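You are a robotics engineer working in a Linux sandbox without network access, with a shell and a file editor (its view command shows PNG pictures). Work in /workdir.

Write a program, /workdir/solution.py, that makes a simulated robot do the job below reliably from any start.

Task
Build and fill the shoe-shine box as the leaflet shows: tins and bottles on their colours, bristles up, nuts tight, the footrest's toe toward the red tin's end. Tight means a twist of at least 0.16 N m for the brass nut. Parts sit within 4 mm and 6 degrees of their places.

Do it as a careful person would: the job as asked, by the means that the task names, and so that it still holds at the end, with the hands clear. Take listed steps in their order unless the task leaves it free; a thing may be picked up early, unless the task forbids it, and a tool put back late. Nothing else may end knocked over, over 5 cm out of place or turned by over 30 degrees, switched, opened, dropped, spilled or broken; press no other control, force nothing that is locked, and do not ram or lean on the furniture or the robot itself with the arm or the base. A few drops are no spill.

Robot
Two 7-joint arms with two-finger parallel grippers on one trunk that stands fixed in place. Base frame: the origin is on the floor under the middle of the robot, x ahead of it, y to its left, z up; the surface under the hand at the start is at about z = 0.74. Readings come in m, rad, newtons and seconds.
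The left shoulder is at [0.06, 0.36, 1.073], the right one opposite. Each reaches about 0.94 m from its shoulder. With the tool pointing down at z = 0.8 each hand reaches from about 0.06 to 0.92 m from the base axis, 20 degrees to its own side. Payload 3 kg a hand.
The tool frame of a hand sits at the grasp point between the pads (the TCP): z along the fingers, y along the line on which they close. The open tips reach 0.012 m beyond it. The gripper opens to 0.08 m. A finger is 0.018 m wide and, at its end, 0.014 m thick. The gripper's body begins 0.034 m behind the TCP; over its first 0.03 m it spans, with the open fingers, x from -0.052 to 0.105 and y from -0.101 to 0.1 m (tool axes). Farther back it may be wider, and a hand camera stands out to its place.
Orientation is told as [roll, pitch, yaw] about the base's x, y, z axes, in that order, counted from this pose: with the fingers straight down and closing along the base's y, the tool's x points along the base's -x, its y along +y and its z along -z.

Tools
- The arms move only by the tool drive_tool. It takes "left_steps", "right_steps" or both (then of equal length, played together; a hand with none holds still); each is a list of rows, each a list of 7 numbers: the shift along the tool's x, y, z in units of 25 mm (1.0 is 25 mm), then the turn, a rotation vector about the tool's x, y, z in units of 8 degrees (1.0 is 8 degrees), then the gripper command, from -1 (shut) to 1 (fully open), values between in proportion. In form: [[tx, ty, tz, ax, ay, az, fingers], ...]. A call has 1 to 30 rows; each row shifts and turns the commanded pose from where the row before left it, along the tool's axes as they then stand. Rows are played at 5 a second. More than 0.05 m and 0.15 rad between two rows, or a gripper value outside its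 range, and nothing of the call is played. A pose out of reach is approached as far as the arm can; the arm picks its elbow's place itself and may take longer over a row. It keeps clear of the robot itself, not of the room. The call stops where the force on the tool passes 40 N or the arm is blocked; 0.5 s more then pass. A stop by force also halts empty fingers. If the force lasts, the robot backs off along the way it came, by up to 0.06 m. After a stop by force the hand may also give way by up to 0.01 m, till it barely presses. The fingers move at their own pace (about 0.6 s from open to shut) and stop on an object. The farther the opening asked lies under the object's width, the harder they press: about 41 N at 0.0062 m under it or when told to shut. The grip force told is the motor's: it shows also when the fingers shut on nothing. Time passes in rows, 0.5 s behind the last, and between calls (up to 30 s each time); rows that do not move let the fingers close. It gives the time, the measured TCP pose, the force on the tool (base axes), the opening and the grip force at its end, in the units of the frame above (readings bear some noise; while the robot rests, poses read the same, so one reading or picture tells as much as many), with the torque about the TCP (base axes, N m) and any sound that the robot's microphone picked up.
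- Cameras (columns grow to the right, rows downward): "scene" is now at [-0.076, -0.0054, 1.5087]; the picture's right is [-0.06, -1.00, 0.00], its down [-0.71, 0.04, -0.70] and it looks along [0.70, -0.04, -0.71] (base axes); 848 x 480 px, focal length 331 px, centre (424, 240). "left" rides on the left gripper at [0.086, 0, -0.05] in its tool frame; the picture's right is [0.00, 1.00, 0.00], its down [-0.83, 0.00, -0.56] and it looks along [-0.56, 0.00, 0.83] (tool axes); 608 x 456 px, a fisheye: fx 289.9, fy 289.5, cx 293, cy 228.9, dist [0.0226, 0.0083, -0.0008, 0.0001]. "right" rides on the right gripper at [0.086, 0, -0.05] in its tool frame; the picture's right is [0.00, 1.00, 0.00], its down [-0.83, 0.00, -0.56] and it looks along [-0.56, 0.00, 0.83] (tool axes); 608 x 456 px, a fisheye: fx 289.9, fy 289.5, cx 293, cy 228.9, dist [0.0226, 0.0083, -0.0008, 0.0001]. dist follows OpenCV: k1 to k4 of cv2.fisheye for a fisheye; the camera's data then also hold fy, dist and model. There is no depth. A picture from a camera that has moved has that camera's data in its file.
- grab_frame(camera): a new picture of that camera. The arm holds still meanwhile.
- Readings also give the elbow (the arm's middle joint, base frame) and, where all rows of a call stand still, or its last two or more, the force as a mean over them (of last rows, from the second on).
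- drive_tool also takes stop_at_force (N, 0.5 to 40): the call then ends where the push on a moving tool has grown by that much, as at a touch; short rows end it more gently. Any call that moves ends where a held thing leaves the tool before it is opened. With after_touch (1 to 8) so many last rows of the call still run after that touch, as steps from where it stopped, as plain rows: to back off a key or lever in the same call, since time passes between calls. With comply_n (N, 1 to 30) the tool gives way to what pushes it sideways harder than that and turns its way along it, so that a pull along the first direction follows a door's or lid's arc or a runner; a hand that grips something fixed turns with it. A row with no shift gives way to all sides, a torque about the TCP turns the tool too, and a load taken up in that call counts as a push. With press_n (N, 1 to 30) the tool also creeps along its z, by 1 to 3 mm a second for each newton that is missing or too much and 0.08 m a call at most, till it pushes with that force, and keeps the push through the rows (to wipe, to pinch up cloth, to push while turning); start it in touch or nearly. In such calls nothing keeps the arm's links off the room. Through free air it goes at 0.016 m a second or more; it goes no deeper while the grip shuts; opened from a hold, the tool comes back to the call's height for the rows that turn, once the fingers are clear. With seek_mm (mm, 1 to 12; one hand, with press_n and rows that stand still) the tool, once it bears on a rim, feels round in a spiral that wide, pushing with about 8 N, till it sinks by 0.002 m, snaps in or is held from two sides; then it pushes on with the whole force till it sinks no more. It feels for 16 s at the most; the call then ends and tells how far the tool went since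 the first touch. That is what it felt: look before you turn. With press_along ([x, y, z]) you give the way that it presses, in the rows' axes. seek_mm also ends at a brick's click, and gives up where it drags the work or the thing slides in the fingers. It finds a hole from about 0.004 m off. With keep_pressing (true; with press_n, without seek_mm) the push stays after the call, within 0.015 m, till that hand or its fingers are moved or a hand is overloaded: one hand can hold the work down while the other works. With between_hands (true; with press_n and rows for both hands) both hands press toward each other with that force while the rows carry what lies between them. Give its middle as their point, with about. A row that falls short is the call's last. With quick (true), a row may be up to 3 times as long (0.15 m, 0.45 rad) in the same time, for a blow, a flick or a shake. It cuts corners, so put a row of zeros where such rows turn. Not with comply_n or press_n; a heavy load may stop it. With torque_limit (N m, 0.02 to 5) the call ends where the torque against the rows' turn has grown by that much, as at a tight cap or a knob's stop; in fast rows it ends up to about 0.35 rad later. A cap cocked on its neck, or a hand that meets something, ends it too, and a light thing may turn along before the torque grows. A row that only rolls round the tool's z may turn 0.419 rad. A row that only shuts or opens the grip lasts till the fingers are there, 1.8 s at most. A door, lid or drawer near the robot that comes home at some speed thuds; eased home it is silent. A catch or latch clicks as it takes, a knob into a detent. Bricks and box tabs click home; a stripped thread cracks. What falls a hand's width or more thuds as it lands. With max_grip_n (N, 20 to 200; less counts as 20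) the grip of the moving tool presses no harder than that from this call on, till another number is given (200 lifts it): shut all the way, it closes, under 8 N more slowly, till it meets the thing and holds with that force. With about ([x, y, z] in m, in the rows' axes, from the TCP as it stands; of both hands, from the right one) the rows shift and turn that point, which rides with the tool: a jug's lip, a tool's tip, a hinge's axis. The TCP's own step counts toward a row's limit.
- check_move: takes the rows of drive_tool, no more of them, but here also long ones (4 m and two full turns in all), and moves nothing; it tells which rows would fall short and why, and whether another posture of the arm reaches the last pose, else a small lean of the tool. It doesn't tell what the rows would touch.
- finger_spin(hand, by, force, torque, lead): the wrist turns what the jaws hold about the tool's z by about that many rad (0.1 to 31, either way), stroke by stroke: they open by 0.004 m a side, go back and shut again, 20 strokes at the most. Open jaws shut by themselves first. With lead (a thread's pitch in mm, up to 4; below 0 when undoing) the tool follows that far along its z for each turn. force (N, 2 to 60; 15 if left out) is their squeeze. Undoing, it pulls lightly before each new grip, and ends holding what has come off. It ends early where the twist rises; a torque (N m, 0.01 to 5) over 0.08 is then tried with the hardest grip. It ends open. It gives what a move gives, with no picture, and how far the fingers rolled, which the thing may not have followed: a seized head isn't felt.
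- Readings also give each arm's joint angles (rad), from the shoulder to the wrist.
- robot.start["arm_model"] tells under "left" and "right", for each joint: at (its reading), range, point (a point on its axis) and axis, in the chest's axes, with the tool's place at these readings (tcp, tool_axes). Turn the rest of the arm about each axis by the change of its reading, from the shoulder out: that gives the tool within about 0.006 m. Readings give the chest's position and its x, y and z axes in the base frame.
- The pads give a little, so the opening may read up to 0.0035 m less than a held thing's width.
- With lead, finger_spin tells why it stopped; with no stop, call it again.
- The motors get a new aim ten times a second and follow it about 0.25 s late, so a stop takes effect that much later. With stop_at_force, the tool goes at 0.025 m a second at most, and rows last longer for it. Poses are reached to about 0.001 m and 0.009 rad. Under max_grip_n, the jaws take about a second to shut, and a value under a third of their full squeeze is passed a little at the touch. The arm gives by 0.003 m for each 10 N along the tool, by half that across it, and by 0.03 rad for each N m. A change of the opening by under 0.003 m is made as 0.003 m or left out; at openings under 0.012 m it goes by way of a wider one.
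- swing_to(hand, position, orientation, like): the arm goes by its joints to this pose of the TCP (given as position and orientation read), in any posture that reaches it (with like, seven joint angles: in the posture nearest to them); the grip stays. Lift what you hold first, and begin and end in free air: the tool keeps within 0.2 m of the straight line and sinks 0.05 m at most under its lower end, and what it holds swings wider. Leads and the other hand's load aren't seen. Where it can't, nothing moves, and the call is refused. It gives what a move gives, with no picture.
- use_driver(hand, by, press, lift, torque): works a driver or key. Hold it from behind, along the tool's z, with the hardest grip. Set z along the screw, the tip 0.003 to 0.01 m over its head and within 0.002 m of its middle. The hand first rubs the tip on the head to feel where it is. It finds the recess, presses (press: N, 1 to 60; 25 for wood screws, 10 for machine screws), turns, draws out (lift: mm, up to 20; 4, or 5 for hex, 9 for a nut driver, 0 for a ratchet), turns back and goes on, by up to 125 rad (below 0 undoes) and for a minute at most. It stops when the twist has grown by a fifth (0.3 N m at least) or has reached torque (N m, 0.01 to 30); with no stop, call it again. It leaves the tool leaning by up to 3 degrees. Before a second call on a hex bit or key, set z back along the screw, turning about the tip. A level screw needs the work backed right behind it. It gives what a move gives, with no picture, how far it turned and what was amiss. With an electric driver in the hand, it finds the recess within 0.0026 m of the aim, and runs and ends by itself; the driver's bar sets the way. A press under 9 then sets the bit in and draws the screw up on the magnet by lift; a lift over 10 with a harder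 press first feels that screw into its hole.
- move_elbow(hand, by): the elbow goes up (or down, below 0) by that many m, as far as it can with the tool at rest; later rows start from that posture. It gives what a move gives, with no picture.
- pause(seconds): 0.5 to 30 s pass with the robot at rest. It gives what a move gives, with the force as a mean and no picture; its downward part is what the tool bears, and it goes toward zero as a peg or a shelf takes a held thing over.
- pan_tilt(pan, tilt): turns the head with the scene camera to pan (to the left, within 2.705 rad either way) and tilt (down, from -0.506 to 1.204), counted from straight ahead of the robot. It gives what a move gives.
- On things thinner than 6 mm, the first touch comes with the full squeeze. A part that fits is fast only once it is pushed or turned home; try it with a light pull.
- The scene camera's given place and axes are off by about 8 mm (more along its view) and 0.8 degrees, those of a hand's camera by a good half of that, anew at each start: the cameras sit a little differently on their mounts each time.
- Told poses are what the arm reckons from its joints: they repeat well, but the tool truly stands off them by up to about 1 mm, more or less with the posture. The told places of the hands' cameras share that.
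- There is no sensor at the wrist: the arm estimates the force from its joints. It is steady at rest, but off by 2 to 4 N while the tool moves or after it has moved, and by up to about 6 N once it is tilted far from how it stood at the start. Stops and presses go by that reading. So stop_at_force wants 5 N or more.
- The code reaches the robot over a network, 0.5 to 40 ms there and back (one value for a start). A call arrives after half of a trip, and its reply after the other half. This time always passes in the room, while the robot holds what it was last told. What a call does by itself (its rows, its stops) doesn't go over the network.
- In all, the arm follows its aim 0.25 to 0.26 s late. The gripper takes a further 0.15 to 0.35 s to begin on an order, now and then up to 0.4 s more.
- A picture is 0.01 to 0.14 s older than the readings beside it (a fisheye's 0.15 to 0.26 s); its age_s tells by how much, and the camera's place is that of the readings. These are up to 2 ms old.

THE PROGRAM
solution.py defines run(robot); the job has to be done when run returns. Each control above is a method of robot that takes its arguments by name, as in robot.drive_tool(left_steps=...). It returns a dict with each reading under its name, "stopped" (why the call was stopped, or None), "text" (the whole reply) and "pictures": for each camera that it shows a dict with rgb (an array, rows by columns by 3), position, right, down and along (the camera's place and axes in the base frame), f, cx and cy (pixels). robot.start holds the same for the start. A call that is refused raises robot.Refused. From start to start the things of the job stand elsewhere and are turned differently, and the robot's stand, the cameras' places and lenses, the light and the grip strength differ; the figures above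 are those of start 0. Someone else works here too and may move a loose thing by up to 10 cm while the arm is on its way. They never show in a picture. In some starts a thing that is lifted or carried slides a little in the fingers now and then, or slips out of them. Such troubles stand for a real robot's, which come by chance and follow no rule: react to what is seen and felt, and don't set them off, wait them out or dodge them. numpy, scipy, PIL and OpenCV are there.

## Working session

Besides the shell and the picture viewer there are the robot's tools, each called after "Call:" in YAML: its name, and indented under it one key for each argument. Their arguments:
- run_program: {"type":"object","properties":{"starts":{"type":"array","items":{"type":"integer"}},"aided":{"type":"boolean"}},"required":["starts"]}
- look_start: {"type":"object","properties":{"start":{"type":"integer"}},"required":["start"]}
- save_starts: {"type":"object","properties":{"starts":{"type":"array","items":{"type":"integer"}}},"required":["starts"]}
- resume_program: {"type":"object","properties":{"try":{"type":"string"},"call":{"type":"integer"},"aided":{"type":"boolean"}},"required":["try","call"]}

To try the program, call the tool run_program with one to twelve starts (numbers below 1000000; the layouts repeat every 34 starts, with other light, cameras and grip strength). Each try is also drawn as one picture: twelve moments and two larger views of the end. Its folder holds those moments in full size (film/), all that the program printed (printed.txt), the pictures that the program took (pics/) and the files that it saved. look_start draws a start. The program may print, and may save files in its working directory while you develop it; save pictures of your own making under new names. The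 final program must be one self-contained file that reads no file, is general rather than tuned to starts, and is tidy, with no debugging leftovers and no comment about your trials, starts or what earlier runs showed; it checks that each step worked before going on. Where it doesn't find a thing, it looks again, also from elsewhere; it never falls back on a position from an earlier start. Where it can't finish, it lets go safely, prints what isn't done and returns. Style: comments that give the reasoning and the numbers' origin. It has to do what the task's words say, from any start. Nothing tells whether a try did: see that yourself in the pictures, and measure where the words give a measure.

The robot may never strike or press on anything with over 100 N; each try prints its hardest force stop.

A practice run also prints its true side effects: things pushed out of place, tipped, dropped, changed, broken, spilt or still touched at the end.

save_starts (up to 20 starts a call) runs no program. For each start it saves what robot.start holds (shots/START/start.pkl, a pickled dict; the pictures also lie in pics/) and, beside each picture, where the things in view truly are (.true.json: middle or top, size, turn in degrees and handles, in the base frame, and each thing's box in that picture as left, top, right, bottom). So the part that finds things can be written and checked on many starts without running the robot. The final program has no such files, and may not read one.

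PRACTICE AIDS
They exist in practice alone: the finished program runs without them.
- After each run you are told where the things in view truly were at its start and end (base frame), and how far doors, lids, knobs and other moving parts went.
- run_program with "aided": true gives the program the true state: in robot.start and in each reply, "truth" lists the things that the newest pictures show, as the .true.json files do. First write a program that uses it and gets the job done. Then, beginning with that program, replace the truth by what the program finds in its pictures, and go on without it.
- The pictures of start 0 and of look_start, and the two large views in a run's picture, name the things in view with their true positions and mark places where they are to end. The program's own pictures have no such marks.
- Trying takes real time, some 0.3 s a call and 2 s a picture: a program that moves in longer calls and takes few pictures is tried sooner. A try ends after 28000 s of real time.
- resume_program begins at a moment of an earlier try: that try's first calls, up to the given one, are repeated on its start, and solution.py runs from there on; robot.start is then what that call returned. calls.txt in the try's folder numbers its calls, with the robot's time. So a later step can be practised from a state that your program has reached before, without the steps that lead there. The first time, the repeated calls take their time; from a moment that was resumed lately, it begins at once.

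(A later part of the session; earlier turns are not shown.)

```bash
cd /workdir/dev; cat src/50_arm.py src/65_places.py
```

```text
# ---------------------------------------------------------------------------
# The arms. Outside this class every pose is in the box's axes. Each arm has
# its own pose of the box, which takes up that arm's errors of about 1 mm.
# ---------------------------------------------------------------------------

DOWN = np.diag([-1.0, 1.0, -1.0, 1.0])   # the tool at orientation [0, 0, 0]
FULL_OPENING = 80 * MM
STRETCH = 0.713      # shoulder to wrist; the straight arm has 0.719 m
TWIST = 156 * DEG    # the last joint goes 164 degrees either way from its middle
STEEPEST = 62 * DEG  # the most that a hand leans near the table; farther, its wrist comes down on things
BALLS = np.array([0.07, 0.115, 0.09, 0.1, 0.11, 0.12, 0.13])   # radii round the fingers, the hand at any twist, the forearm
HIGH = 0.36          # from this height a held end board swings clear of the finished box
ELBOW_UP = [0.0, -0.2, 0.0, 2.3, 0.0, 1.0, 0.0]   # joint angles of a hand that points down before its shoulder
SHORT = 'it fell short of its aim'


class Trouble(Exception):
    """A step did not go as planned. The job looks again and tries anew."""


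def across(v, axis):
    return v - axis * np.sum(v * axis, -1, keepdims=True)


class Arm:
    def __init__(self, robot, side):
        self.robot, self.side, self.sign = robot, side, 1 if side == 'left' else -1
        self.other = None
        self.reading = robot.start
        self.box = np.eye(4)
        self.mount, self.gain = np.eye(4), 1.0
        self.told_aim = self.told
        self.opening = FULL_OPENING
        self.load = self.hold = None   # the thing in the fingers, and its pose in the tool's axes

    def read(self, name):
        return self.reading[f'{self.side}_{name}']

    @property
    def told(self):
        return frame(self.read('position'), Rotation.from_euler('xyz', self.read('orientation')).as_rotvec()) @ DOWN

    @property
    def pose(self):
        return inverse(self.box) @ self.told

    @property
    def aim(self):
        return inverse(self.box) @ self.told_aim

    @property
    def gap(self):
        return self.read('finger_gap')

    @property
    def shoulder(self):
        return carry(inverse(self.box), (0.06, 0.36 * self.sign, 1.073))

    @property
    def elbow(self):
        return carry(inverse(self.box), self.read('elbow'))

    @property
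    def park(self):
        """High on the arm's own side, out of the other arm's way and of the head camera's view."""
        return inverse(self.box) @ shift(0.42, 0.42 * self.sign, 1.08) @ DOWN

    @property
    def is_parked(self):
        return apart(self.pose, self.park)[0] < 20 * MM

    @property
    def twist(self):
        """The last joint's turn: 0 with the camera toward the arm. Its range has its middle at 45 degrees toward the other arm."""
        return self.sign * self.read('joint angles')[6]

    def posture(self, poses):
        """For tool poses, with the elbow up: the distance from shoulder to wrist, the twist, and the wrist's bend.

        By the arm's model the wrist lies 0.207 m behind the TCP and 0.088 m beside the tool's axis. Upper arm and
        forearm are 0.327 and 0.393 m long, and the forearm's axis dips 12 degrees more than the line between its ends.
        """
        x, z = poses[..., :3, 0], poses[..., :3, 2]
        out = poses[..., :3, 3] - 0.207 * z - self.shoulder
        wrist = out - 0.088 * unit(across(out, z))
        stretch = np.linalg.norm(wrist, axis=-1, keepdims=True)
        dip = (np.arccos(np.clip((stretch ** 2 + 0.393 ** 2 - 0.327 ** 2) / (2 * 0.393 * stretch), -1, 1))
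               + 12 * DEG - np.arcsin(wrist[..., 2:] / stretch))
        level = unit(across(wrist, UP))
        bend = np.arcsin(np.sum(z * (-level * np.sin(dip) - UP * np.cos(dip)), -1))
        # When the tool leans sideways, the elbow takes about a third of that on itself and the wrist the rest.
        side = across(0.7 * (level * np.cos(dip) - UP * np.sin(dip)) + 0.3 * unit(out), z)
        twist = np.arctan2(np.sum(np.cross(side, x) * z, -1), -np.sum(side * x, -1))
        middle = -45 * DEG * self.sign
        return stretch[..., 0], middle + wrapped(twist - middle), bend

    def effort(self, poses, steepest=STEEPEST):
        """How awkward tool poses are for this arm; infinite where it cannot take them.

        A wrist that is nearly straight flips over at the least lean to a side, and then hangs at its joints' ends.
        """
        stretch, twist, bend = self.posture(poses)
        off_middle = abs(twist + 45 * DEG * self.sign)
        lean = np.arccos(np.clip(-poses[..., 2, 2], -1, 1))
        effort = ((np.maximum(stretch - 0.67, 0) / 0.03) ** 2 + (off_middle / (135 * DEG)) ** 6 + (lean / (50 * DEG)) ** 2
                  + (np.maximum(25 * DEG - bend, 0) / (17 * DEG)) ** 2)
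        possible = (stretch < STRETCH) & (off_middle < TWIST) & (lean < steepest) & (bend > -15 * DEG)
        possible[possible] = self.room(poses[possible], self.other.park[None]) > 0
        return np.where(possible, effort, np.inf)

    def balls(self, poses, aside=0.0):
        """For tool poses, the middles of BALLS. The elbow is taken to stand over the middle between shoulder and wrist, or that far aside."""
        tcp, z = poses[..., :3, 3], poses[..., :3, 2]
        wrist = tcp - 0.207 * z
        forearm = (self.shoulder - wrist) / 2 + 0.2 * UP + aside
        return np.stack([tcp - 0.01 * z, tcp - 0.08 * z] + [wrist + share * forearm for share in np.linspace(0, 1, 5)], -2)

    def room(self, poses, other_poses):
        """For each tool pose, the least distance to the other arm at any of its poses, with its elbow as far aside as now."""
        other = self.other
        theirs = other.balls(other_poses, other.elbow - other.balls(other.pose)[-1])
        gaps = np.linalg.norm(self.balls(poses)[:, None, :, None] - theirs[:, None], axis=-1)
        return (gaps - BALLS - BALLS[:, None]).min((1, 2, 3))

    def within_reach(self, pose):
        """The pose, drawn toward the shoulder as far as needed."""
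        for _ in range(4):
            excess = self.posture(pose)[0] - STRETCH
            if excess > 0:
                pose = frame(unit((self.shoulder - pose[:3, 3]) * (1, 1, 0)) * (excess + 0.2 * MM)) @ pose
        return pose

    def row(self, a, b):
        step = inverse(a) @ b
        fingers = np.clip(2 * self.opening / FULL_OPENING - 1, -1, 1)
        return [float(v) for v in (*step[:3, 3] / (25 * MM), *rotation_vector(step) / (8 * DEG), fingers)]

    def call(self, tool, **arguments):
        try:
            self.reading = getattr(self.robot, tool)(**arguments)
        except self.robot.Refused as refusal:
            raise Trouble(f'{tool} was refused: {refusal}') from refusal
        if self.load:
            self.load.pose = self.pose @ self.hold
        return self.reading

    def drive(self, poses, step=35 * MM, swing=7.5 * DEG, **options):
        """Goes through the poses in rows no longer than step and swing. Returns why it stopped, or None."""
        path = [self.told_aim]
        for goal in poses:
            goal = self.box @ goal
            distance, angle = apart(path[-1], goal)
            count = max(1, int(np.ceil(max(distance / step, angle / swing) - 1e-6)))
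            path += [between(path[-1], goal, (k + 1) / count) for k in range(count)]
        rows = [self.row(a, b) for a, b in zip(path, path[1:])]
        for part in np.array_split(np.arange(len(rows)), int(np.ceil(len(rows) / 30))):
            stopped = self.call('drive_tool', **{f'{self.side}_steps': [rows[k] for k in part]}, **options)['stopped']
            # The robot counts rows on from its own aim, not from where the tool stands. That aim is
            # the path's end as long as the arm followed; otherwise the tool's place is the best guess.
            self.told_aim = path[part[-1] + 1]
            distance, angle = apart(self.told, self.told_aim)
            if stopped or distance > 5 * MM or angle > 2 * DEG:
                self.told_aim = self.told
            if stopped or distance > 12 * MM or angle > 5 * DEG:
                return stopped or SHORT
        return None

    def move(self, poses, **options):
        """A move through free air, which has to arrive."""
        stopped = self.drive(poses, **options)
        if stopped:
            raise Trouble(f'the {self.side} arm was stopped: {stopped}')

    def raise_elbow(self):
        """The elbow stays wherever leaning moves have left it. It is put back up once it has swung 30 degrees aside."""
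        side = carry(turn(z=self.twist), (0.088, 0, -0.207))
        line = unit(carry(self.pose, side) - self.shoulder)
        if unit(across(self.elbow - self.shoulder, line)) @ unit(across(UP, line)) < np.cos(30 * DEG):
            self.call('move_elbow', hand=self.side, by=0.3)

    def twist_to(self, twist):
        """Turns the hand about its own axis, the way round that the last joint has room for."""
        for _ in range(3):
            change = twist - self.twist
            if abs(change) > 10 * DEG:
                self.drive([self.aim @ turn(z=-change * share) for share in (1 / 3, 2 / 3, 1)])

    def unwind(self):
        """Parks the arm from any posture, by its joints."""
        for _ in range(12):
            # With a joint at its end, each call plays only one row.
            if self.pose[2, 3] < HIGH - 12 * MM:
                self.drive([self.within_reach(shift(z=HIGH - self.aim[2, 3]) @ self.aim)], stop_at_force=20)
        over = self.box @ shift(z=HIGH - self.park[2, 3]) @ self.park
        stopped = self.call('swing_to', hand=self.side, position=over[:3, 3].tolist(), orientation=[0, 0, 0], like=ELBOW_UP)['stopped']
        self.told_aim = self.told
        if stopped:
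            raise Trouble(f'the {self.side} arm was stopped: {stopped}')
        self.move([self.park])

    def settle(self, goal, within=0.35 * MM):
        """Brings the tool to a pose more exactly than a plain move does. Returns whether it got near.

        The arm leaves out changes under about 1 mm or half a degree, so it is led off by 3 mm and
        1.5 degrees, toward its shoulder, and comes back in one row, until it lands well.
        """
        off = nudged(goal, np.array([-3, 3 * self.sign, 3]) * MM, np.array([-1.5 * self.sign, -1.5, 1.5]) * DEG)
        for attempt in range(7):
            self.told_aim = between(self.told_aim, self.told, 1 / (1 + attempt) if attempt < 2 else 0.35)
            self.move([off] * 3 + [goal])
            miss = self.pose @ inverse(goal)
            if (np.linalg.norm(self.pose[:2, 3] - goal[:2, 3]) < within
                    and np.linalg.norm(rotation_vector(miss)) < within / 0.1):
                break
        return apart(self.pose, goal)[0] < 3 * MM

    def grip(self, opening):
        self.opening = float(np.clip(opening, 0, FULL_OPENING))
        self.drive([self.aim] * 2)

    def back_off(self, by=60 * MM):
        """Draws the open fingers off a thing, slowly as long as they are beside it."""
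        start = self.aim
        self.move([start @ shift(z=-25 * MM)], step=8 * MM)
        self.move([start @ shift(z=-by)])

    def look(self, *near):
        """A picture from the hand's camera. near names the other arm if its hand may be in the picture."""
        # The picture is up to 0.26 s older than the readings, so the arm has to have stood for that long.
        self.call('pause', seconds=0.5)
        picture = self.robot.grab_frame(camera=self.side)['pictures'][self.side]
        view = View(picture, self.mount, [(hand_shape(round(self.gap / MM)), self.told)], self.gain)
        view.rebase(self.box)
        view.in_front += [(hand_shape(round(arm.gap / MM), True), arm.pose) for arm in near]
        return view
# ---------------------------------------------------------------------------
# The leaflet's steps
# ---------------------------------------------------------------------------


class Place:
    """Where a part belongs. mouth is the height over its seat at which the part first meets its holder."""

    def __init__(self, kind, x, y, z, yaw, mouth):
        self.kind, self.mouth = kind, mouth * MM
        self.seat = shift(x * MM, y * MM, z * MM) @ turn(z=yaw * DEG)
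        self.tries = 0
        self.tight = False

    def filler(self, scene):
        return next((thing for thing in scene.things if thing.place is self), None)

    def is_done(self, scene):
        return self.filler(scene) is not None and (self.tight or self.kind != 'nut')

    def goal(self, scene):
        """The part's pose there. Boards have about 1 mm of play, so what goes on them follows them as they stand."""
        nominal = scene.base.pose @ self.seat
        placed = [t for t in scene.things if t.place]
        studs = [carry(t.pose, (0, 0, STUD_TOP * MM)) for t in placed if t.kind == 'end board']
        bridges = [t.pose for t in placed if t.kind == 'bridge']
        if self.kind == 'bridge' and len(studs) == 2:
            middle, along = np.mean(studs, 0), studs[0] - studs[1]
        elif self.kind == 'nut' and len(studs) == 2:
            middle, along = min(studs, key=lambda stud: np.linalg.norm(stud - nominal[:3, 3])), nominal[:3, 0]
        elif self.kind == 'footrest' and bridges:
            middle, along = bridges[0][:3, 3], bridges[0][:3, 0]
        else:
            return nominal
        return frame((*middle[:2], nominal[2, 3]), (0, 0, heading(along * np.sign(along @ nominal[:3, 0]))))

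    def holds(self, scene, thing):
        """Whether a part sits here. The holders keep a seated part within 3 mm; the job allows 4 mm and 6 degrees."""
        off = inverse(self.goal(scene)) @ thing.pose
        if self.kind == 'nut' and not self.tight:
            # A nut is in place as soon as it is on its stud, however far up.
            off[2, 3] -= np.clip(off[2, 3], 0, self.mouth - 4 * MM)
        skew = tilt(off) if is_round(self.kind) else min(apart(off @ like, np.eye(4))[1] for like in SYMMETRIES[self.kind])
        return np.linalg.norm(off[:3, 3]) < 3.8 * MM and skew < 5 * DEG


def leaflet_steps():
    """The places, step by step. Within a step the order is free; the far side comes first, while it is easy to reach."""

    def seats(*kinds):
        return [Place(kind, *SEATS[kind], 0, 90, FRAME_HEIGHT) for kind in kinds]

    deck = END_HEIGHT + BRIDGE_HEIGHT
    return [seats('red tin', 'brown tin', 'black tin'),
            seats('brush', 'dauber', 'blue bottle', 'white bottle'),
            [Place('divider', 0, 0, 0, 90, FORK_HEIGHT)],
            [Place('side board', x, 0, 0, 90, POST_HEIGHT) for x in (76, -76)],
            [Place('end board', 0, y, 0, 0, POST_HEIGHT) for y in (-STUD_Y, STUD_Y)],
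            [Place('bridge', 0, 0, END_HEIGHT, 90, STUD_TOP - END_HEIGHT)],
            [Place('nut', 0, y, deck, 0, STUD_TOP - deck) for y in (-STUD_Y, STUD_Y)],
            # The toe points to the red tin's end.
            [Place('footrest', 0, 0, deck, 90 * np.sign(SEATS['red tin'][1]), PEG_LENGTH)]]


def choose_leg(arms, scene, places):
    """The next carry toward filling one of these places: (place, thing, leg)."""
    loose = [t for t in scene.things if not t.place and t.pose is not None]

    def parts(place):
        # Of two like parts, one that has fallen onto the box goes first: it lies in the other's way.
        like = [t for t in loose if t.kind == place.kind]
        return [t for t in like if (ground(carry(t.pose, t.shape.corners)) == 0).any()] or like

    def to_open_ground(thing, *without):
        return None if is_level(thing.pose) else plan_aside(arms, scene.obstacles(thing, *without), thing)

    for place in places:
        plans = [(t, plan_carry(arms, scene.obstacles(t), t, place, place.goal(scene))) for t in parts(place)]
        plans = [(t, leg) for t, leg in plans if leg]
        if plans:
            return place, *min(plans, key=lambda plan: plan[1].cost + 4 * (plan[1].place is None))
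    # A part that lies askew is moved to open ground. Failing that, one or two loose neighbours that bar the hand are.
    wanted = [(place, thing) for place in places for thing in parts(place)]
    for place, thing in wanted:
        if leg := to_open_ground(thing):
            return place, thing, leg
    for count, (place, thing) in itertools.product((1, 2), wanted):
        goal = place.goal(scene)
        near = [t for t in sorted(loose, key=lambda t: np.linalg.norm(t.centre - thing.centre)) if t is not thing
                and np.linalg.norm(t.centre - [thing.centre, goal[:3, 3]], axis=1).min() < t.shape.radius + 0.13]
        for others in itertools.combinations(near, count):
            if plan_carry(arms, scene.obstacles(thing, *others), thing, place, goal) or to_open_ground(thing, *others):
                for other in others:
                    if leg := plan_aside(arms, scene.obstacles(other), other):
                        return place, other, leg
    return places[0], None, None
```

```bash
cd /workdir/dev; cat src/60_plan.py
```

```text
# ---------------------------------------------------------------------------
# Planning: which hand takes a thing, how, and by which way
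# ---------------------------------------------------------------------------

SPARE = 5 * MM        # room on either side of a thing between the open fingers
RELEASE = 3 * MM      # the same when letting go, where the thing lies between them for sure
SLIDE = 25 * MM       # a held thing may have slid this far down in the fingers since it was seen
HOVER = SLIDE + 5 * MM   # it waits this far above its holder while the cameras check both
RACK_MOUTH = 16 * MM  # the depth of the racks' slots
LEAST_ROOM = 0.4 * MM  # between the padded hand and anything else
CLEAR_OFF = 0.16      # from this far back a hand goes its way without regard to the other one
STAND_OFF = 55 * MM   # from this far back the hand's camera has the thing in the middle of its picture


class Grasp:
    """The tool's pose in a thing's axes. The fingers close along closing, and come along approach turned by lean about it.

    A thing that is held far from its middle pivots: it may swing down as it is lifted. In a rough grasp the pads
    meet it askew, and it turns in some unknown way as they shut.
    """

    def __init__(self, point, closing, approach, lean, width, cost, pivots=False, rough=False):
        y = np.array(closing, float)
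        z = carry(frame(turn=y * lean * DEG), approach)
        self.pose = frame(np.array(point) * MM)
        self.pose[:3, :3] = np.stack([np.cross(y, z), y, z], 1)
        self.width, self.cost, self.pivots, self.rough = width * MM, cost, pivots, rough
        self.is_square = z[2] < -0.999


def grasps_of(kind):
    """All the ways to hold a part. The cost prefers a square hold near its middle."""
    across, inward = (0, 1, 0), (0, 0, -1)
    slight, any_lean = range(-40, 41, 10), range(-150, 151, 5)

    def aside(lean, by):
        # A hand that comes from the side stays short of the axis, so that its tips clear the ground under a lying part.
        return by * np.sign(lean) * (abs(lean) > 30)

    if 'tin' in kind:
        ways = [((0, 0, z), lean, 51.5, (z - 19) / 6 + (lean / 25) ** 2) for z in (19, 21, 23) for lean in slight]
    elif 'bottle' in kind:
        # Fingers on the cap have to stay clear of the shoulder, which they would wedge down.
        ways = [((aside(lean, 4), 0, z), lean, width, cost + min((lean / 45) ** 2, 1.5)) for lean in any_lean
                for z, width, cost in ((73.5 if abs(lean) < 65 else 69, 21.6, 0.4), (47, 27.6, 0), (33, 27.6, 0), (14, 27.6, 0.5))]
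    elif kind == 'dauber':
        ways = [((aside(lean, by), 0, z), lean, width, cost + min((lean / 45) ** 2, 1.5)) for lean in any_lean
                for z, by, width, cost in ((56, 8.5, 15.3, 0.5), (50, 8.5, 15.3, 0.2), (42, 8.5, 15.3, 0),
                                           (34, 8.5, 15.3, 0.1), (7, 7, 22, 0.8))]
    elif kind == 'brush':
        ways = [((x, 0, z), lean, 27.5, (x / 25) ** 2 + (z - 15) / 4 + (lean / 25) ** 2)
                for x in (-32, -16, 0, 16, 32) for z in (15, 17, 19, 21) for lean in slight]
    elif kind == 'nut':
        ways = [((aside(lean, 5), 0, z), lean, 26, abs(z - 15) / 3 + min((lean / 20) ** 2, 2))
                for lean in range(-120, 121, 5) for z in ((15, 17, 19) if abs(lean) < 60 else (12,))]
    elif kind == 'bridge':
        ways = [((x, 0, z), lean, 36, (x / 40) ** 2 + (lean / 25) ** 2 + (z - 13) / 8)
                for x in (-40, -20, 0, 20, 40) for z in (13, 17.5, 20) for lean in slight]
    elif kind == 'footrest':
        ways = [((x, 0, 21), lean, 49 + 0.15 * x, (x / 20) ** 2 + (lean / 25) ** 2) for x in (-15, 0, 10) for lean in slight]
    else:
        length, thickness, height = 2 * SHAPES[kind].solids[0].corners.max(0) / MM * (1, 1, 0.5)
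        # A deep grip has more to spare if the board slides. At 36 mm from its middle, the divider has no tin beside it.
        ways = [((x, 0, height - depth), lean, thickness, (x / 70) ** 2 + (lean / 25) ** 2 + (14 - depth) / 25)
                for x in (*range(-105, 106, 15), -36, 36) if abs(x) < length / 2 - 9 for depth in (-2, 4, 7, 14) for lean in slight]
    grasps = [Grasp(point, across, inward, lean, width, cost) for point, lean, width, cost in ways]
    if kind == 'footrest':
        # It has no symmetry that would turn the hand round. Tipped over, only its heel bar can be had.
        grasps += [Grasp(point, (0, -1, 0), inward, lean, width, cost) for point, lean, width, cost in ways]
        grasps += [Grasp((-33, y, z), (side, 0, 0), inward, lean, 4.5, 3 + (lean / 40) ** 2 + (z - 38) / 2 + abs(y) / 20)
                   for side in (-1, 1) for lean in slight for y in (-10, 0, 10) for z in (38.5, 40, 41.5)]
    return fitting(kind, grasps)


def turning_grasps_of(kind):
    """Further ways to hold a part, for when it lies on its side or upside down and has to be handed over."""
    leans, height = range(-30, 31, 15), SHAPES[kind].high[2] / MM
    # From below: points, and the width across y. From a side: places along x, how far short of the middle, and the width along z.
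    below, beside = {
        'tin': (([(0, 0, 3), (0, 0, 7)], 51.5), ([0], (12, 20), 22.3)),
        'nut': (([(0, 0, 1), (0, 0, 2.5)], 26), None),
        'brush': (([(x, 0, z) for x in (-30, -15, 0, 15, 30) for z in (2, 8)], 27.5), ((-32, 32), (1, 5), 32.4)),
        'footrest': (([(x, 0, 3) for x in (-15, 0, 15)], 15), None),
        'bridge': (None, (range(-60, 61, 30), (0, 12), BRIDGE_HEIGHT)),
        'divider': (None, (range(-105, 106, 15), (6, 10.3), height)),
        'side board': (None, (range(-105, 106, 15), (6, 10.3), height))}.get('tin' if 'tin' in kind else kind, (None, None))
    ways = []
    if below:
        ways += [(point, (0, 1, 0), (0, 0, 1), below[1]) for point in below[0]]
    if beside:
        ways += [((x, short, beside[2] / 2), (0, 0, 1), (0, -1, 0), beside[2]) for x in beside[0] for short in beside[1]]
    return fitting(kind, [Grasp(point, np.multiply(closing, way_round), approach, lean, width,
                                np.sum(np.square(point[:2])) / 40 ** 2 + (lean / 25) ** 2)
                          for point, closing, approach, width in ways for way_round in (-1, 1) for lean in leans])


def rough_grasps_of(thing):
    """Ways to take a thing however it lies: from above, with the fingers closing level across its length or nearly so."""
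    length = heading(thing.pose[:2, 2 if is_round(thing.kind) else 0])
    ways = []
    for yaw, lean in itertools.product(range(0, 360, 30), (-30, 0, 30)):
        axes = inverse(thing.pose) @ frame(thing.centre) @ turn(z=length + yaw * DEG) @ turn(y=lean * DEG) @ DOWN
        x, y, z = carry(inverse(axes), thing.shape.points).T / MM
        for along, depth in itertools.product(range(-105, 106, 15), (-2, 6, 14)):
            beside = abs(x - along) < 9
            if np.ptp(y) < 65 and beside.any() and abs(along) <= max(x.max() - 9, 0):
                level = z[beside].min() + depth
                met = y[beside & (z < level + 12)]
                point = carry(axes, np.array([along, (met.min() + met.max()) / 2, level]) * MM) / MM
                cost = np.ptp(y) / 20 + (along / 60) ** 2 + (14 - depth) / 10 + (lean / 30) ** 2
                ways.append(Grasp(point, axes[:3, 1], axes[:3, 2], 0, np.ptp(met), cost, rough=True))
    return fitting(thing.kind, ways)


def fitting(kind, grasps):
    """The grasps in which the open hand is clear of the part itself."""
    points = SHAPES[kind].points
    return [g for g in grasps if block_distance(carry(inverse(g.pose), points), padded_hand(g.width + 2 * SPARE)) > 0]


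def symmetries_of(kind):
    """The turns about its own z that leave a part as it is."""
    step = 360 if kind == 'footrest' else 15 if is_round(kind) else 180
    return np.array([turn(z=angle * DEG) for angle in range(0, 360, step)])


GRASPS = {kind: grasps_of(kind) for kind in SHAPES}
TURNING_GRASPS = {kind: turning_grasps_of(kind) for kind in SHAPES}
SYMMETRIES = {kind: symmetries_of(kind) for kind in SHAPES}
# An end board that lies flat is too wide for the fingers, and only its stud can be had. That holds best across the pads' whole width.
STUD_GRASPS = fitting('end board', [Grasp((0, side * short, 122 + max(lean, 0) / 5), (1, 0, 0), (0, -side, 0), side * lean, 5.6,
                                          6 + short / 2 + abs(lean) / 8, pivots=True)
                                    for side in (-1, 1) for short in (0, 4, 7.3, 9) for lean in (-10, 0, 10, 20, 30)])


def alike(kind, *poses):
    """The poses, each turned by all of a part's symmetries. A round part starts from the roll at which the fingers close level."""
    return np.reshape([pose @ turn(z=heading(pose[2, :2]) * is_round(kind)) @ SYMMETRIES[kind] for pose in poses], (-1, 4, 4))


class Station:
    """Poses, each as good as the next, at which a thing is taken or set down, and what each grasp of each arm costs there.

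    The thing comes down from rise above. square allows only grasps along the thing's own axis.
    rocking lets the hand come 7 degrees askew, which reaches 25 mm farther; a light, loose thing
    rocks into line as the fingers shut.
    """

    def __init__(self, arms, obstacles, poses, grasps, rise=RACK_MOUTH + HOVER, spare=SPARE, square=False, rocking=False):
        self.arms, self.obstacles, self.grasps, self.spare = arms, obstacles, grasps, spare
        rocks = np.array([0, -7, 7] if rocking else [0]) * DEG
        self.poses = np.concatenate([poses @ nudged(np.eye(4), spin=(rock, 0, 0), about=(0, 0, 7 * MM)) for rock in rocks])
        tools = self.poses @ np.array([grasp.pose for grasp in grasps])[:, None]
        # A stud stands high enough for a level hand.
        steepest = np.array([[102 * DEG if grasp.pivots else STEEPEST] for grasp in grasps])
        self.efforts = np.array([np.maximum(arm.effort(tools, steepest), arm.effort(shift(z=rise) @ tools, steepest)) for arm in arms])
        self.efforts += 2 * np.repeat(rocks != 0, len(poses))
        for failed in obstacles.failures:
            # What has gone wrong once is tried from another side: 15 mm or 30 degrees make a difference.
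            change = (tools - failed)[..., :3, :] / (0.7, 0.7, 0.7, 15 * MM)
            self.efforts += 3 * np.exp(-np.sum(change ** 2, (-1, -2)))
        self.efforts[:, [square and not grasp.is_square for grasp in grasps]] = np.inf
        self.costs = self.efforts.min(-1)   # at the least, as long as the room for the hand is not checked
        self.checked = {}

    def check(self, way):
        """Finds the one of the poses at which this (arm, grasp) has it easiest."""
        grasp, efforts = self.grasps[way[1]], self.efforts[way]
        hand = padded_hand(grasp.width + 2 * self.spare)
        self.costs[way], self.checked[way] = np.inf, None
        for k in np.argsort(efforts):
            if efforts[k] >= self.costs[way]:
                break
            room = np.inf
            # The empty hand comes and goes along its fingers, the loaded one straight up and down.
            for back, up in ((0, 0), (12 * MM, 0), (30 * MM, 0), (STAND_OFF, 0), (0, 20 * MM)):
                tool = shift(z=up) @ self.poses[k] @ grasp.pose @ shift(z=-back)
                room = min(room, self.obstacles.clearance(tool, hand, 6 * MM))
                if room < LEAST_ROOM:
                    break
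            cost = efforts[k] + (1 - room / (6 * MM)) ** 2
            if room >= LEAST_ROOM and cost < self.costs[way]:
                self.costs[way], self.checked[way] = cost, self.poses[k]

    def cheapest(self, arm, count):
        """Up to count of the cheapest ways for one arm, as (cost, grasp, the thing's pose)."""
        rank, found = self.arms.index(arm), []
        own = np.array([grasp.cost for grasp in self.grasps], float)
        while len(found) < count and np.isfinite((costs := self.costs[rank] + own).min()):
            way = rank, costs.argmin()
            if way in self.checked:
                found.append((costs.min(), self.grasps[way[1]], self.checked[way]))
                own[way[1]] = np.inf
            else:
                self.check(way)
        return found


class Leg:
    """One carry: an arm takes a thing with a grasp and sets it down at a goal.

    start and goal are the thing's poses, each turned by the symmetry that suits the arm. place is
    the place in the box that the goal stands for, or None if the thing is only set down for a new grip.
    If another leg follows as then, the goal lies in the air, where the other hand takes the thing over.
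    """

    def __init__(self, cost, arm, grasp, start, goal):
        self.cost, self.arm, self.grasp, self.start, self.goal = cost, arm, grasp, start, goal
        self.place = self.then = None


def plan_leg(start, goal, limit=np.inf):
    """The cheapest carry under limit from one station to another, or None."""
    while True:
        costs = start.costs + goal.costs + [grasp.cost for grasp in start.grasps]
        way = np.unravel_index(costs.argmin(), costs.shape)
        if not costs[way] < limit:
            return None
        unchecked = [station for station in (start, goal) if way not in station.checked]
        if not unchecked:
            return Leg(costs[way], start.arms[way[0]], start.grasps[way[1]], start.checked[way], goal.checked[way])
        unchecked[0].check(way)


MEETING_TURNS = np.array([turn(z=yaw * DEG) @ turn(x=slope * DEG) @ turn(y=roll * DEG)
                          for yaw in (-20, 0, 20) for slope in (-20, 0, 20) for roll in range(0, 360, 15)])


def swept_hand(width):
    """The room that a hand needs to come along its fingers, open, and to shut on this width."""
    shut, open_ = padded_hand(width), padded_hand(width + 2 * SPARE)
    return np.where(np.arange(6) % 2, np.maximum(shut, open_), np.minimum(shut, open_)) - [0, 0, 0, 0, CLEAR_OFF, 0]


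def meeting(giver, obstacles, give, take):
    """The easiest pose in the air for a thing on which two hands have these poses, and its cost.

    The hands come each from its own side, over the work board's middle, and as low as there is room for them.
    """
    line = unit(take[:3, 2] - give[:3, 2]) * giver.sign
    aside = unit(np.cross(line, np.eye(3)[abs(line).argmin()]))
    axes = frame((give[:3, 3] + take[:3, 3]) / 2)
    axes[:3, :3] = np.stack([aside, line, np.cross(aside, line)], 1)
    hand = padded_hand(FULL_OPENING)
    for height in (0.16, 0.2, 0.24, 0.28):
        poses = shift(-0.1, 0, height) @ MEETING_TURNS @ inverse(axes)
        efforts = sum(arm.effort(poses @ grasp @ shift(z=-back), 95 * DEG) / 4
                      for arm, grasp in ((giver, give), (giver.other, take)) for back in (0, CLEAR_OFF))
        for k in np.argsort(efforts)[:3]:
            if np.isfinite(efforts[k]) and all(obstacles.clearance(poses[k] @ grasp @ shift(z=-back), hand, 30 * MM) >= 30 * MM
                                               for grasp in (give, take) for back in (0, CLEAR_OFF)):
                return efforts[k], poses[k]
    return np.inf, None


def plan_hand_over(start, goal, symmetries, limit=np.inf):
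    """The cheapest carry under limit from one station to another with a change of hands on the way, or None."""
    pairs = [(first[0] + second[0], giver, first, second) for giver in start.arms
             for first, second in itertools.product(start.cheapest(giver, 20), goal.cheapest(giver.other, 60))]
    best = None
    for cost, giver, (_, give, taken), (_, take, set_down) in sorted(pairs, key=lambda pair: pair[0]):
        if cost + 1.5 > limit:
            break
        hands = swept_hand(give.width), swept_hand(take.width)
        room, like = max([(blocks_apart(*hands, inverse(give.pose) @ like @ take.pose), like) for like in symmetries], key=lambda way: way[0])
        # The two arms disagree by up to 2 mm, and more room is better in case the thing slides.
        cost += 2 * max(1 - room / (12 * MM), 0) ** 2
        if room > 2 * MM and cost + 1.5 < limit:
            effort, pose = meeting(giver, start.obstacles, give.pose, like @ take.pose)
            if cost + effort < limit:
                limit = cost + effort
                best = Leg(limit, giver, give, taken, pose)
                best.then = Leg(0, giver.other, take, pose @ like, set_down)
    return best


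def holders(obstacles, thing):
    """The poses of a thing in those of its racks or sockets that are free."""
    poses = [SOCKETS, SOCKETS @ turn(z=np.pi)] if thing.kind == 'footrest' else [pose for kind, pose in RACKS if kind == thing.kind]
    above_holder = bounding_block(thing.shape) + [0, 0, 0, 0, 20 * MM, 0]
    return [pose for pose in poses if obstacles.clearance(pose, above_holder, standing=True) > 2 * MM]


def free_spots(obstacles, thing, goal, lean=np.eye(4)):
    """Poses on the work board at which a thing can wait, upright or turned by lean, which points its top toward the robot or a side."""
    lying = not is_level(lean)
    yaws = (0, 40, -40, 80, -80) if lying else [0] if is_round(thing.kind) else (0, 45, 90, 135)
    stances = stances_of(thing.shape, lean, np.multiply(yaws, DEG))
    cells = level_grid(shift(z=BOARD_Z), (-0.175, 0.11), (-0.4, 0.41), 15 * MM).reshape(-1, 3)
    cells = cells[ground(cells) == BOARD_Z]
    # Best are places on the way, near the robot and far from other things: there the hands have the most choice.
    room = cKDTree(obstacles.points[obstacles.points[:, 2] > BOARD_Z + 13 * MM, :2]).query(cells[:, :2])[0]
    cost = np.linalg.norm(cells - thing.centre, axis=1) + np.linalg.norm(cells - goal[:3, 3], axis=1)
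    poses, chosen = [], []
    for cell in cells[np.argsort(cost + 2 * cells[:, 0] - (2 + 5 * lying) * np.minimum(room, 0.1))]:
        if len(poses) < 10 + 15 * lying and all(np.linalg.norm(cell - other) > 45 * MM for other in chosen):
            free = [frame(cell) @ stance for stance in stances
                    if obstacles.clearance(frame(cell) @ stance, bounding_block(thing.shape), 16 * MM, standing=True) > 15 * MM]
            poses, chosen = poses + free, chosen + [cell] * bool(free)
    return poses


def plan_carry(arms, obstacles, thing, place, goal):
    """The first leg of the cheapest way to bring a thing to its place, or None.

    If no one grasp suits both ends, the thing is stood up on the way, and a lying one that is hard
    to reach is first laid nearer. Each further leg counts as much as a quite awkward grasp. What
    no one hand can turn the right way up is handed from one to the other.
    """
    kind, extra = thing.kind, 4
    on_its_side = abs(thing.pose[2, 2]) < 0.5
    grasps, laid = GRASPS[kind], turn(y=-(94 if kind == 'dauber' else 90) * DEG)
    start = Station(arms, obstacles, alike(kind, thing.pose), grasps, rocking=kind == 'brush')
    # A nut is run down in the grip that brought it, unless it lay on its side and so is held aslant.
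    end = Station(arms, obstacles, alike(kind, goal), grasps, place.mouth + HOVER, RELEASE, square=kind == 'nut' and not on_its_side)
    # Stations from which the place can be reached, each with the cost of the legs that follow.
    onward = [(0, end)]
    best, total = plan_leg(start, end), np.inf
    if best:
        best.place, total = place, best.cost

    @functools.cache
    def stations(lying):
        poses = holders(obstacles, thing) or free_spots(obstacles, thing, goal, laid if lying else np.eye(4))
        return [Station(arms, obstacles, alike(kind, pose), grasps) for pose in poses]

    for lying in (False, True, True) if is_tall(kind) or (kind == 'nut' and on_its_side) else (False,):
        if total < extra + 3 or (lying and best):
            break
        reached = []
        for station in stations(lying):
            rest = total - extra
            for cost, target in sorted(onward, key=lambda way: way[0])[:5]:
                leg = plan_leg(station, target, rest - cost)
                rest = cost + leg.cost if leg else rest
            if rest < total - extra:
                reached.append((rest + extra, station))
                if leg := plan_leg(start, station, total - extra - rest):
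                    best, total = leg, leg.cost + extra + rest
        onward = reached if lying else onward + reached
    if not best and tilt(thing.pose) > 30 * DEG:
        start = Station(arms, obstacles, alike(kind, thing.pose), grasps + TURNING_GRASPS[kind])
        for rest, station in [(0, end)] + [(extra, station) for station in stations(False)[:4]]:
            if leg := plan_hand_over(start, station, SYMMETRIES[kind], total - rest):
                best, total, leg.then.place = leg, leg.cost + rest, place if station is end else None
    return best


def plan_aside(arms, obstacles, thing):
    """A carry that takes a thing well away from where it is, or None. It is stood up if it can be, else left as it lies."""
    kind, pose = thing.kind, thing.pose
    as_it_lies = turn(z=np.pi - heading(pose[:2, 2])) @ frame(turn=rotation_vector(pose))

    def away(poses):
        return [other for other in poses if np.linalg.norm(carry(other, thing.shape.centre) - thing.centre) > 60 * MM]

    for grasps, starts, goals in (
            (GRASPS[kind], alike(kind, pose), alike(kind, *away(holders(obstacles, thing)))),
            (GRASPS[kind] + STUD_GRASPS * (kind == 'end board'), alike(kind, pose), alike(kind, *away(free_spots(obstacles, thing, pose)))),
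            (rough_grasps_of(thing), pose[None], shift(z=8 * MM) @ np.reshape(away(free_spots(obstacles, thing, pose, as_it_lies)), (-1, 4, 4)))):
        if grasps and len(goals) and (leg := plan_leg(Station(arms, obstacles, starts, grasps), Station(arms, obstacles, goals, grasps))):
            return leg
    return None


def refuge(arms, obstacles, thing, leg):
    """A free pose at which a thing can be set down as the leg's hand holds it."""
    for pose in holders(obstacles, thing) + free_spots(obstacles, thing, leg.goal):
        for _, _, turned in Station(arms, obstacles, alike(thing.kind, pose), [leg.grasp]).cheapest(leg.arm, 1):
            return turned
    raise Trouble(f'there is no free spot for the {thing.kind}')


def lean_and_yaw(arm, pose, twist):
    """A tool pose as a lean from straight down (rotation vector) after a yaw, counted the way the wrist gets to that twist."""
    axis = np.cross(-UP, pose[:3, 2])
    lean = unit(axis) * np.arctan2(np.linalg.norm(axis), -pose[2, 2])
    yaw = heading((frame(turn=-lean) @ pose @ DOWN)[:2, 0])
    expected = twist + heading(pose[:3, 3] - arm.shoulder)
    return lean, expected + wrapped(yaw - expected)


def route(arm, obstacles, goal):
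    """Poses that lead the tool up, across at the lowest height that keeps clear of everything, and down to goal."""
    start = arm.aim
    (lean_a, yaw_a), (lean_b, yaw_b) = lean_and_yaw(arm, start, arm.twist), lean_and_yaw(arm, goal, arm.posture(goal)[1])
    count = int(max(np.linalg.norm(goal[:2, 3] - start[:2, 3]) / (20 * MM),
                    (abs(yaw_b - yaw_a) + np.linalg.norm(lean_b - lean_a)) / (7 * DEG))) + 2
    level = [frame(start[:3, 3] + share * (goal[:3, 3] - start[:3, 3]), lean_a + share * (lean_b - lean_a))
             @ turn(z=yaw_a + share * (yaw_b - yaw_a)) @ DOWN for share in np.linspace(0, 1, count)]
    hand = padded_hand(max(arm.opening, arm.gap))

    def free(pose):
        return obstacles.clearance(pose, hand) >= 8 * MM and (not arm.load or all(
            obstacles.clearance(shift(z=-down) @ pose @ arm.hold, bounding_block(arm.load.shape)) >= 9 * MM for down in (0, SLIDE / 2, SLIDE)))

    # The empty hand keeps over the height of a bottle, in case one has been moved into its way.
    for height in np.arange(max(min(start[2, 3], goal[2, 3]), 0 if arm.load else 0.09), 0.42, 15 * MM):
        raised = [arm.within_reach(shift(z=max(0, height - pose[2, 3])) @ pose) for pose in level]
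        if all(free(pose) for pose in raised):
            # The arm follows a quarter of a second late; a row at rest keeps it from cutting a corner.
            return np.array([raised[0], *raised, raised[-1], goal])
    raise Trouble('no free way for the hand')


ATTITUDES = np.array([turn(z=side * DEG) @ turn(y=lean * DEG) @ turn(z=yaw * DEG) @ DOWN for lean in (0, 15, 30, 45)
                      for side in range(0, 360 if lean else 1, 30) for yaw in range(0, 360, 30)])


def looking_at(target, distance, gaze):
    """Tool poses from which the hand's camera has a point at this distance and this angle from the tool's axis, and its places."""
    poses, sight = ATTITUDES.copy(), np.array([-np.sin(gaze), 0, np.cos(gaze)])
    poses[:, :3, 3] = target - poses[:, :3, :3] @ (np.array([86, 0, -50]) * MM + distance * sight)
    return poses, target - distance * poses[:, :3, :3] @ sight


def viewpoint(arms, scene, target, distance, taken):
    """An arm and a tool pose for looking at a point, from another side than the views already taken."""
    # The camera looks 34 degrees off the tool's axis, and the fingers fill its picture from 50 degrees on.
    poses, eyes = looking_at(target, distance, 20 * DEG)
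    costs = 4 * (1 - (eyes[:, 2] - target[2]) / distance) + sum(
        4 * np.exp(-np.sum((eyes - view.pose[:3, 3]) ** 2, 1) / (0.5 * distance) ** 2) for view in taken)
    options = [(cost, arm, k) for rank, arm in enumerate(arms) for k, cost in enumerate(costs + arm.effort(poses) + rank)]
    obstacles, hand = scene.obstacles(), padded_hand(FULL_OPENING)
    for cost, arm, k in sorted(options, key=lambda option: option[0]):
        if np.isfinite(cost) and obstacles.clearance(poses[k], hand, 20 * MM) >= 20 * MM:
            return arm, poses[k]
    return None, None


def side_view(arm, scene, margin):
    """A pose from which the other hand's camera sees the thing in this one from the side, or None."""
    thing, helper, obstacles = arm.load, arm.other, scene.obstacles()
    target, normal = thing.centre, arm.aim[:3, 1]
    poses, eyes = map(np.concatenate, zip(*[looking_at(target, distance, 32 * DEG) for distance in (0.28, 0.33, 0.39, 0.46)]))
    # The other hand is to go down, draw back and go home while the helper stands there.
    busy = np.array([shift(z=-60 * MM) @ arm.aim, arm.aim @ shift(z=-60 * MM)] + [
        between(arm.aim, arm.park, share) for share in (0, 0.25, 0.5)])
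    # A view is worth the more the nearer it is, and the more squarely it shows the plane of the pads.
    worths = 8 * (0.3 + abs(unit(eyes - target) @ normal)) * 0.3 / np.linalg.norm(eyes - target, axis=1)
    # From lower than 23 degrees the base shows too flat to tie the two views together.
    usable = (helper.room(poses, busy) > margin) & (unit(eyes - target)[:, 2] > np.sin(23 * DEG))
    efforts = np.where(usable, helper.effort(poses), np.inf)
    points = carry(thing.pose, thing.shape.points[::len(thing.shape.points) // 60 + 1])
    hiding = scene.others(thing) + [(hand_shape(round(arm.gap / MM), True), arm.aim)]
    best, chosen = 0, None
    for k in np.argsort(efforts - worths)[:60]:
        if efforts[k] - worths[k] >= best:
            break
        hidden = [shape.hides(carry(inverse(pose), points), carry(inverse(pose), eyes[k]), 0) for shape, pose in hiding]
        cost = efforts[k] - worths[k] * (1 - np.any(hidden, 0).mean())
        if cost < best and obstacles.clearance(poses[k], padded_hand(FULL_OPENING), 20 * MM) >= 20 * MM:
            if helper.room(route(helper, obstacles, poses[k])[2:], arm.aim[None]).min() > 0:
                best, chosen = cost, poses[k]
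    return chosen
```

```bash
cd /workdir/dev; sed -n 1,260p src/70_job.py
```

```text
# ---------------------------------------------------------------------------
# The job
# ---------------------------------------------------------------------------

TRIES = 30           # carries and looks spent on one place before the job is given up
# N m, call by call; the third as a rule seats the nut. All are over the 0.16 that counts as tight. A weak grip slides at about 0.23.
TWISTS = (0.25, 0.25, 0.25, 0.22, 0.22, 0.2, 0.2, 0.19, 0.19)
TOUCH, PUSH = 7, 15  # N; the force reading is off by up to 4 N while the arm moves
SEATED = 4.5 * MM    # a part that stays higher than this has caught on something; the lowest rim is 6 mm high
THREAD = 6 * MM      # a nut that is set on its stud rests this far above the bridge
PITCH = 1 * MM
# Offsets along and across a part (mm) for its attempts at a holder; the boards' play is 0.5 to 1 mm each way.
ATTEMPTS = ((0, 0), (0, 0), (0, 0.6), (0, -0.6), (1, 0), (-1, 0))
LOOSE_PARTS = (-0.245, 0.21, -0.57, -0.1)   # the work board's right end and the table round it


def downward(x, y, z, yaw=0.0, pitch=0.0):
    return shift(x, y, z) @ turn(z=yaw) @ turn(y=pitch) @ DOWN


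def with_room(seen, planned, room):
    """The tool's pose for a grasp as last seen or, failing room there, a little nearer to the planned one. None if neither has room.

    The pads take up 2.5 mm and 4 degrees, which is also how well one picture shows a part that lies askew.
    """
    move, spin = planned[:3, 3] - seen[:3, 3], rotation_vector(planned @ inverse(seen))
    eased = nudged(seen, *(unit(change) * min(np.linalg.norm(change), most) for change, most in ((move, 2.5 * MM), (spin, 4 * DEG))))
    return next((tool for tool in (seen, eased) if room(tool) > -1 * MM), None)


class Job:
    def __init__(self, robot):
        self.robot = robot
        self.arms = [Arm(robot, side) for side in ('right', 'left')]
        self.arms[0].other, self.arms[1].other = self.arms[::-1]
        self.scene = Scene()

    # -- Looking ------------------------------------------------------------

    def spot_base(self):
        """The base's pose in the robot's axes, to about 3 cm, from the head camera."""
        best = (-1.0, None)
        for head in (None, (0.0, 0.85), (0.3, 0.8), (-0.3, 0.8)):
            if head:
                self.robot.pan_tilt(pan=head[0], tilt=head[1])
            self.robot.pause(seconds=0.5)
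            view = View(self.robot.grab_frame(camera='scene')['pictures']['scene'], np.eye(4))
            # The table is at 0.74 m, and the hands reach it from about 0.45 to 0.95 m ahead.
            found = match_base(view, shift(0.7, 0, 0.74 - TABLE_Z), 0.25, np.arange(-20, 21, 5) * DEG, 4 * MM)
            best = max(best, found, key=lambda found: found[0])
            if best[0] > 0.4:
                break
        return best[1]

    def calibrate_arm(self, arm, guess):
        """Looks at the base from four sides, which fixes the arm's pose of the box and its camera's errors."""
        for turned in (0, 20 * DEG, -20 * DEG):
            arm.box, arm.mount = guess, np.eye(4)
            reach, outward = np.linalg.norm(arm.shoulder[:2]), heading(-arm.shoulder)
            views = []
            for yaw, pitch, back, height in ((0, -10, 0.14, 0.17), (75, 10, 0.09, 0.2), (0, 22, 0.1, 0.2), (-75, 10, 0.09, 0.2)):
                # A hand that leans toward the robot reaches less far.
                back = max(back, reach - (0.66 if pitch > 15 else 0.74))
                pose = turn(z=outward + turned) @ downward(-back, 0, height, yaw * DEG - turned, pitch * DEG)
                arm.move([shift(z=60 * MM) @ pose, pose] if not views else [pose])
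                views.append(arm.look())
            base, support = calibrate(views, np.eye(4))
            if support > 0.33:
                break
        else:
            raise Trouble('the base was not found')
        arm.box = guess @ base
        for view in views:
            view.rebase(base)
        # Most of the work board's two ends is bare, so their median colour is the board's.
        board = np.vstack([level_grid(shift(z=BOARD_Z), (-0.195, 0.125), ends, 8 * MM).reshape(-1, 3)
                           for ends in ((-0.43, -0.16), (0.16, 0.43))])
        colours = [sample(view.smooth, view.project(board)[None])[0][view.clear(board, self.scene.others())] for view in views]
        arm.gain = BOARD_COLOUR / np.median(np.vstack(colours), 0)
        return views

    def survey(self):
        """Finds the base, the leaflet and the loose parts."""
        for arm in self.arms:
            arm.move([arm.park])
        guess, views = self.spot_base(), []
        for arm in self.arms[::-1]:
            views += self.calibrate_arm(arm, guess)
            if arm.side == 'left':
                arm.move([arm.park])
        if not self.scene.find_leaflet(views):
            # Unseen, it is taken to stand as near as it can, right behind the work board.
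            self.scene.leaflet.pose = shift(WORK_BOARD.high[0], 0, TABLE_Z)
        arm, views = self.arms[0], []
        for x, y, pitch in ((-0.13, -0.25, 15), (-0.13, -0.41, 15), (0, -0.41, 0), (0, -0.25, 0)):
            self.go(arm, arm.within_reach(downward(x, y, 0.2, 0, pitch * DEG)))
            views.append(arm.look())
        self.scene.search(self.scene.lost, views, LOOSE_PARTS)

    def review(self, point, reach, distance):
        """Looks at a spot from three sides and brings the scene up to date there."""
        views = []
        for _ in range(3):
            arm, pose = viewpoint(sorted(self.arms, key=lambda arm: arm.is_parked), self.scene, point, distance, views)
            if arm:
                arm.opening = FULL_OPENING
                self.go(arm, pose)
                views.append(arm.look())
        if views:
            self.scene.update(views, around(point, reach))
        for thing in self.scene.things:
            if thing.pose is not None and np.linalg.norm(thing.centre - point) < 60 * MM and distance < 0.22:
                thing.sure = True

    def hunt(self, thing, distance):
        """Looks for a lost part where it was seen last, and then all over the table."""
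        spots = [np.array([x, y, BOARD_Z]) for x in (-0.13, 0.13) for y in np.arange(-0.48, 0.5, 0.24)]
        if thing.last_seen is not None:
            last = thing.last_seen * (1, 1, 0)
            spots = [last] + sorted(spots, key=lambda spot: np.linalg.norm(spot - last))
        for spot in spots:
            if thing.pose is None:
                self.review(spot, 0.145, distance)
        if thing.pose is None and thing.last_place and not thing.last_place.filler(self.scene):
            # It was felt to sit and lies nowhere else, so it is only hard to see where it is.
            thing.place, thing.pose = thing.last_place, thing.last_place.goal(self.scene)
            thing.sure = thing.trusted = True

    def looks(self, arm):
        """The hand's own view and, if the other hand is watching, that one's too."""
        scene, helper, views = self.scene, arm.other, [arm.look()]
        base_seen = scene.track_base(views)
        if not helper.is_parked:
            view = helper.look(arm)
            if not base_seen:
                scene.track_base([view])
            elif (base := scene.base_in([view])) is not None:
                # The two arms disagree by about a millimetre. The base, which both see, takes that out.
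                view.rebase(base @ inverse(scene.base.pose))
            views.append(view)
        return views

    # -- Carrying -----------------------------------------------------------

    def travel(self, arm, goal):
        """Takes a hand to a pose through free air. Returns False if its joints or the other arm do not let it."""
        arm.raise_elbow()
        way = route(arm, self.scene.obstacles(arm.load), goal)
        # The balls round the two arms are some 2 cm too large on either side.
        if arm.room(way, arm.other.pose[None]).min() < -40 * MM:
            return False
        stopped = arm.drive(way, step=25 * MM if arm.load else 35 * MM)
        if stopped not in (None, SHORT):
            raise Trouble(f'the {arm.side} arm was stopped: {stopped}')
        return not stopped

    def park(self, arm):
        if not (arm.is_parked or self.travel(arm, arm.park)):
            arm.unwind()

    def go(self, arm, goal):
        """Like travel, after the other hand has made room, and with a second try from a fresh posture."""
        self.park(arm.other)
        if self.travel(arm, goal):
            return True
        arm.unwind()
        return self.travel(arm, goal)

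    def watch(self, arm):
        """Has the other hand look on, since a hand's own camera cannot tell how far along its line of sight a thing has slid."""
        helper = arm.other
        helper.opening = FULL_OPENING
        for margin in (5 * MM, 60 * MM):
            pose = side_view(arm, self.scene, margin)
            # Where the robot itself finds the arms too near, the working one would be blocked.
            if pose is not None and self.travel(helper, pose) and 'other arm' not in helper.reading['text']:
                return
        self.park(helper)

    def approach(self, thing, leg):
        """Brings the open hand before a thing and looks. Returns the tool's pose for the grasp, or None if the plan no longer fits."""
        arm, scene = leg.arm, self.scene
        grasp = inverse(thing.pose) @ leg.start @ leg.grasp.pose
        planned = thing.pose @ grasp
        arm.opening = min(leg.grasp.width + 2 * SPARE, FULL_OPENING)
        if not self.go(arm, arm.within_reach(planned @ shift(z=-STAND_OFF))):
            scene.failures.append(planned)
            return None
        view = arm.look()
        neighbours = [t for t in scene.things if t is not thing and t.pose is not None and not t.place and not t.sure
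                      and np.linalg.norm(t.centre - planned[:3, 3]) < 0.13]
        for other, least in [(thing, DOUBTFUL if thing.sure else CLEAR)] + [(t, GONE) for t in neighbours]:
            score = scene.refit(other, [view], wide=other is thing)
            if score is not None and score < least:
                other.sure = False
                self.review(other.centre, 0.125, 0.21)
                return None
        if apart(thing.pose @ grasp, planned)[0] > 6 * MM:
            return None
        return with_room(thing.pose @ grasp, planned, lambda tool: scene.obstacles(thing).clearance(tool, padded_hand(arm.opening)))

    def take(self, thing, leg, tool):
        """Shuts the fingers on a thing."""
        arm, grasp = leg.arm, leg.grasp
        arm.settle(tool @ shift(z=-35 * MM), 0.8 * MM)
        arm.drive([tool], step=4 * MM, stop_at_force=TOUCH + 1)
        if apart(arm.pose, tool)[0] > 3.5 * MM:
            raise Trouble(f'the fingers met something on their way to the {thing.kind}')
        arm.grip(0)
        # The pads give by up to 3.5 mm.
        if not (arm.gap > 2 * MM if grasp.rough else -4 * MM < arm.gap - grasp.width < 2.5 * MM):
            raise Trouble(f'the fingers shut to {arm.gap / MM:.1f} mm on the {thing.kind}')
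        # The pads centre and square the thing; only what lies along them stays as the hand found it.
        off = inverse(arm.pose) @ tool
        arm.load, arm.hold = thing, frame(off[:3, 3] * (1, 0, 1), rotation_vector(off) * (0, 1, 0)) @ inverse(grasp.pose)
        thing.place, thing.sure = None, False

    def pick_up(self, thing, leg, tool):
        arm = leg.arm
        try:
            self.take(thing, leg, tool)
            # No part weighs as much as PUSH, so one that pulls harder is caught on something.
            if arm.drive([shift(z=(150 if leg.grasp.pivots else 30) * MM) @ arm.aim], step=5 * MM, stop_at_force=PUSH):
                raise Trouble(f'the {thing.kind} did not come up with the hand')
        except Trouble:
            self.scene.failures.append(tool)
            thing.lose(dropped=arm.load is not None)
            arm.load = None
            raise

    def hand_over(self, thing, leg):
        """Passes a thing in the air to the other hand, which gets the side that the first one could not reach."""
        giver, taker, scene = leg.arm, leg.then.arm, self.scene
        grasp = inverse(leg.goal) @ leg.then.start @ leg.then.grasp.pose
        taker.opening = min(leg.then.grasp.width + 2 * SPARE, FULL_OPENING)
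        if not (self.go(giver, leg.goal @ leg.grasp.pose) and self.travel(taker, thing.pose @ grasp @ shift(z=-CLEAR_OFF))):
            scene.failures.append(leg.start @ leg.grasp.pose)
            raise Trouble('the hands do not meet')
        try:
            for back in (CLEAR_OFF, STAND_OFF):
                taker.move([thing.pose @ grasp @ shift(z=-back)], step=15 * MM)
                views = [giver.look(taker), taker.look(giver)]
                self.fit_hold(giver, views)
            # The two arms disagree by up to 2 mm, so the last word is with the hand that takes.
            scene.refit(thing, views[1:])
            hands = padded_hand(giver.gap), swept_hand(leg.then.grasp.width)
            tool = with_room(thing.pose @ grasp, giver.pose @ inverse(leg.grasp.pose) @ grasp,
                             lambda tool: blocks_apart(*hands, inverse(giver.pose) @ tool))
            if tool is None:
                raise Trouble(f'the {thing.kind} has slid so that the other hand has no room')
            self.take(thing, leg.then, tool)
            giver.load = None
        finally:
            empty, width = (taker, leg.then.grasp.width) if giver.load else (giver, leg.grasp.width)
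            empty.grip(max(width + 2 * SPARE, empty.opening))
            empty.back_off(CLEAR_OFF)
            self.park(empty)

    def fit_hold(self, arm, views):
        """Notes how the thing lies in the fingers, where it may have slid."""
```

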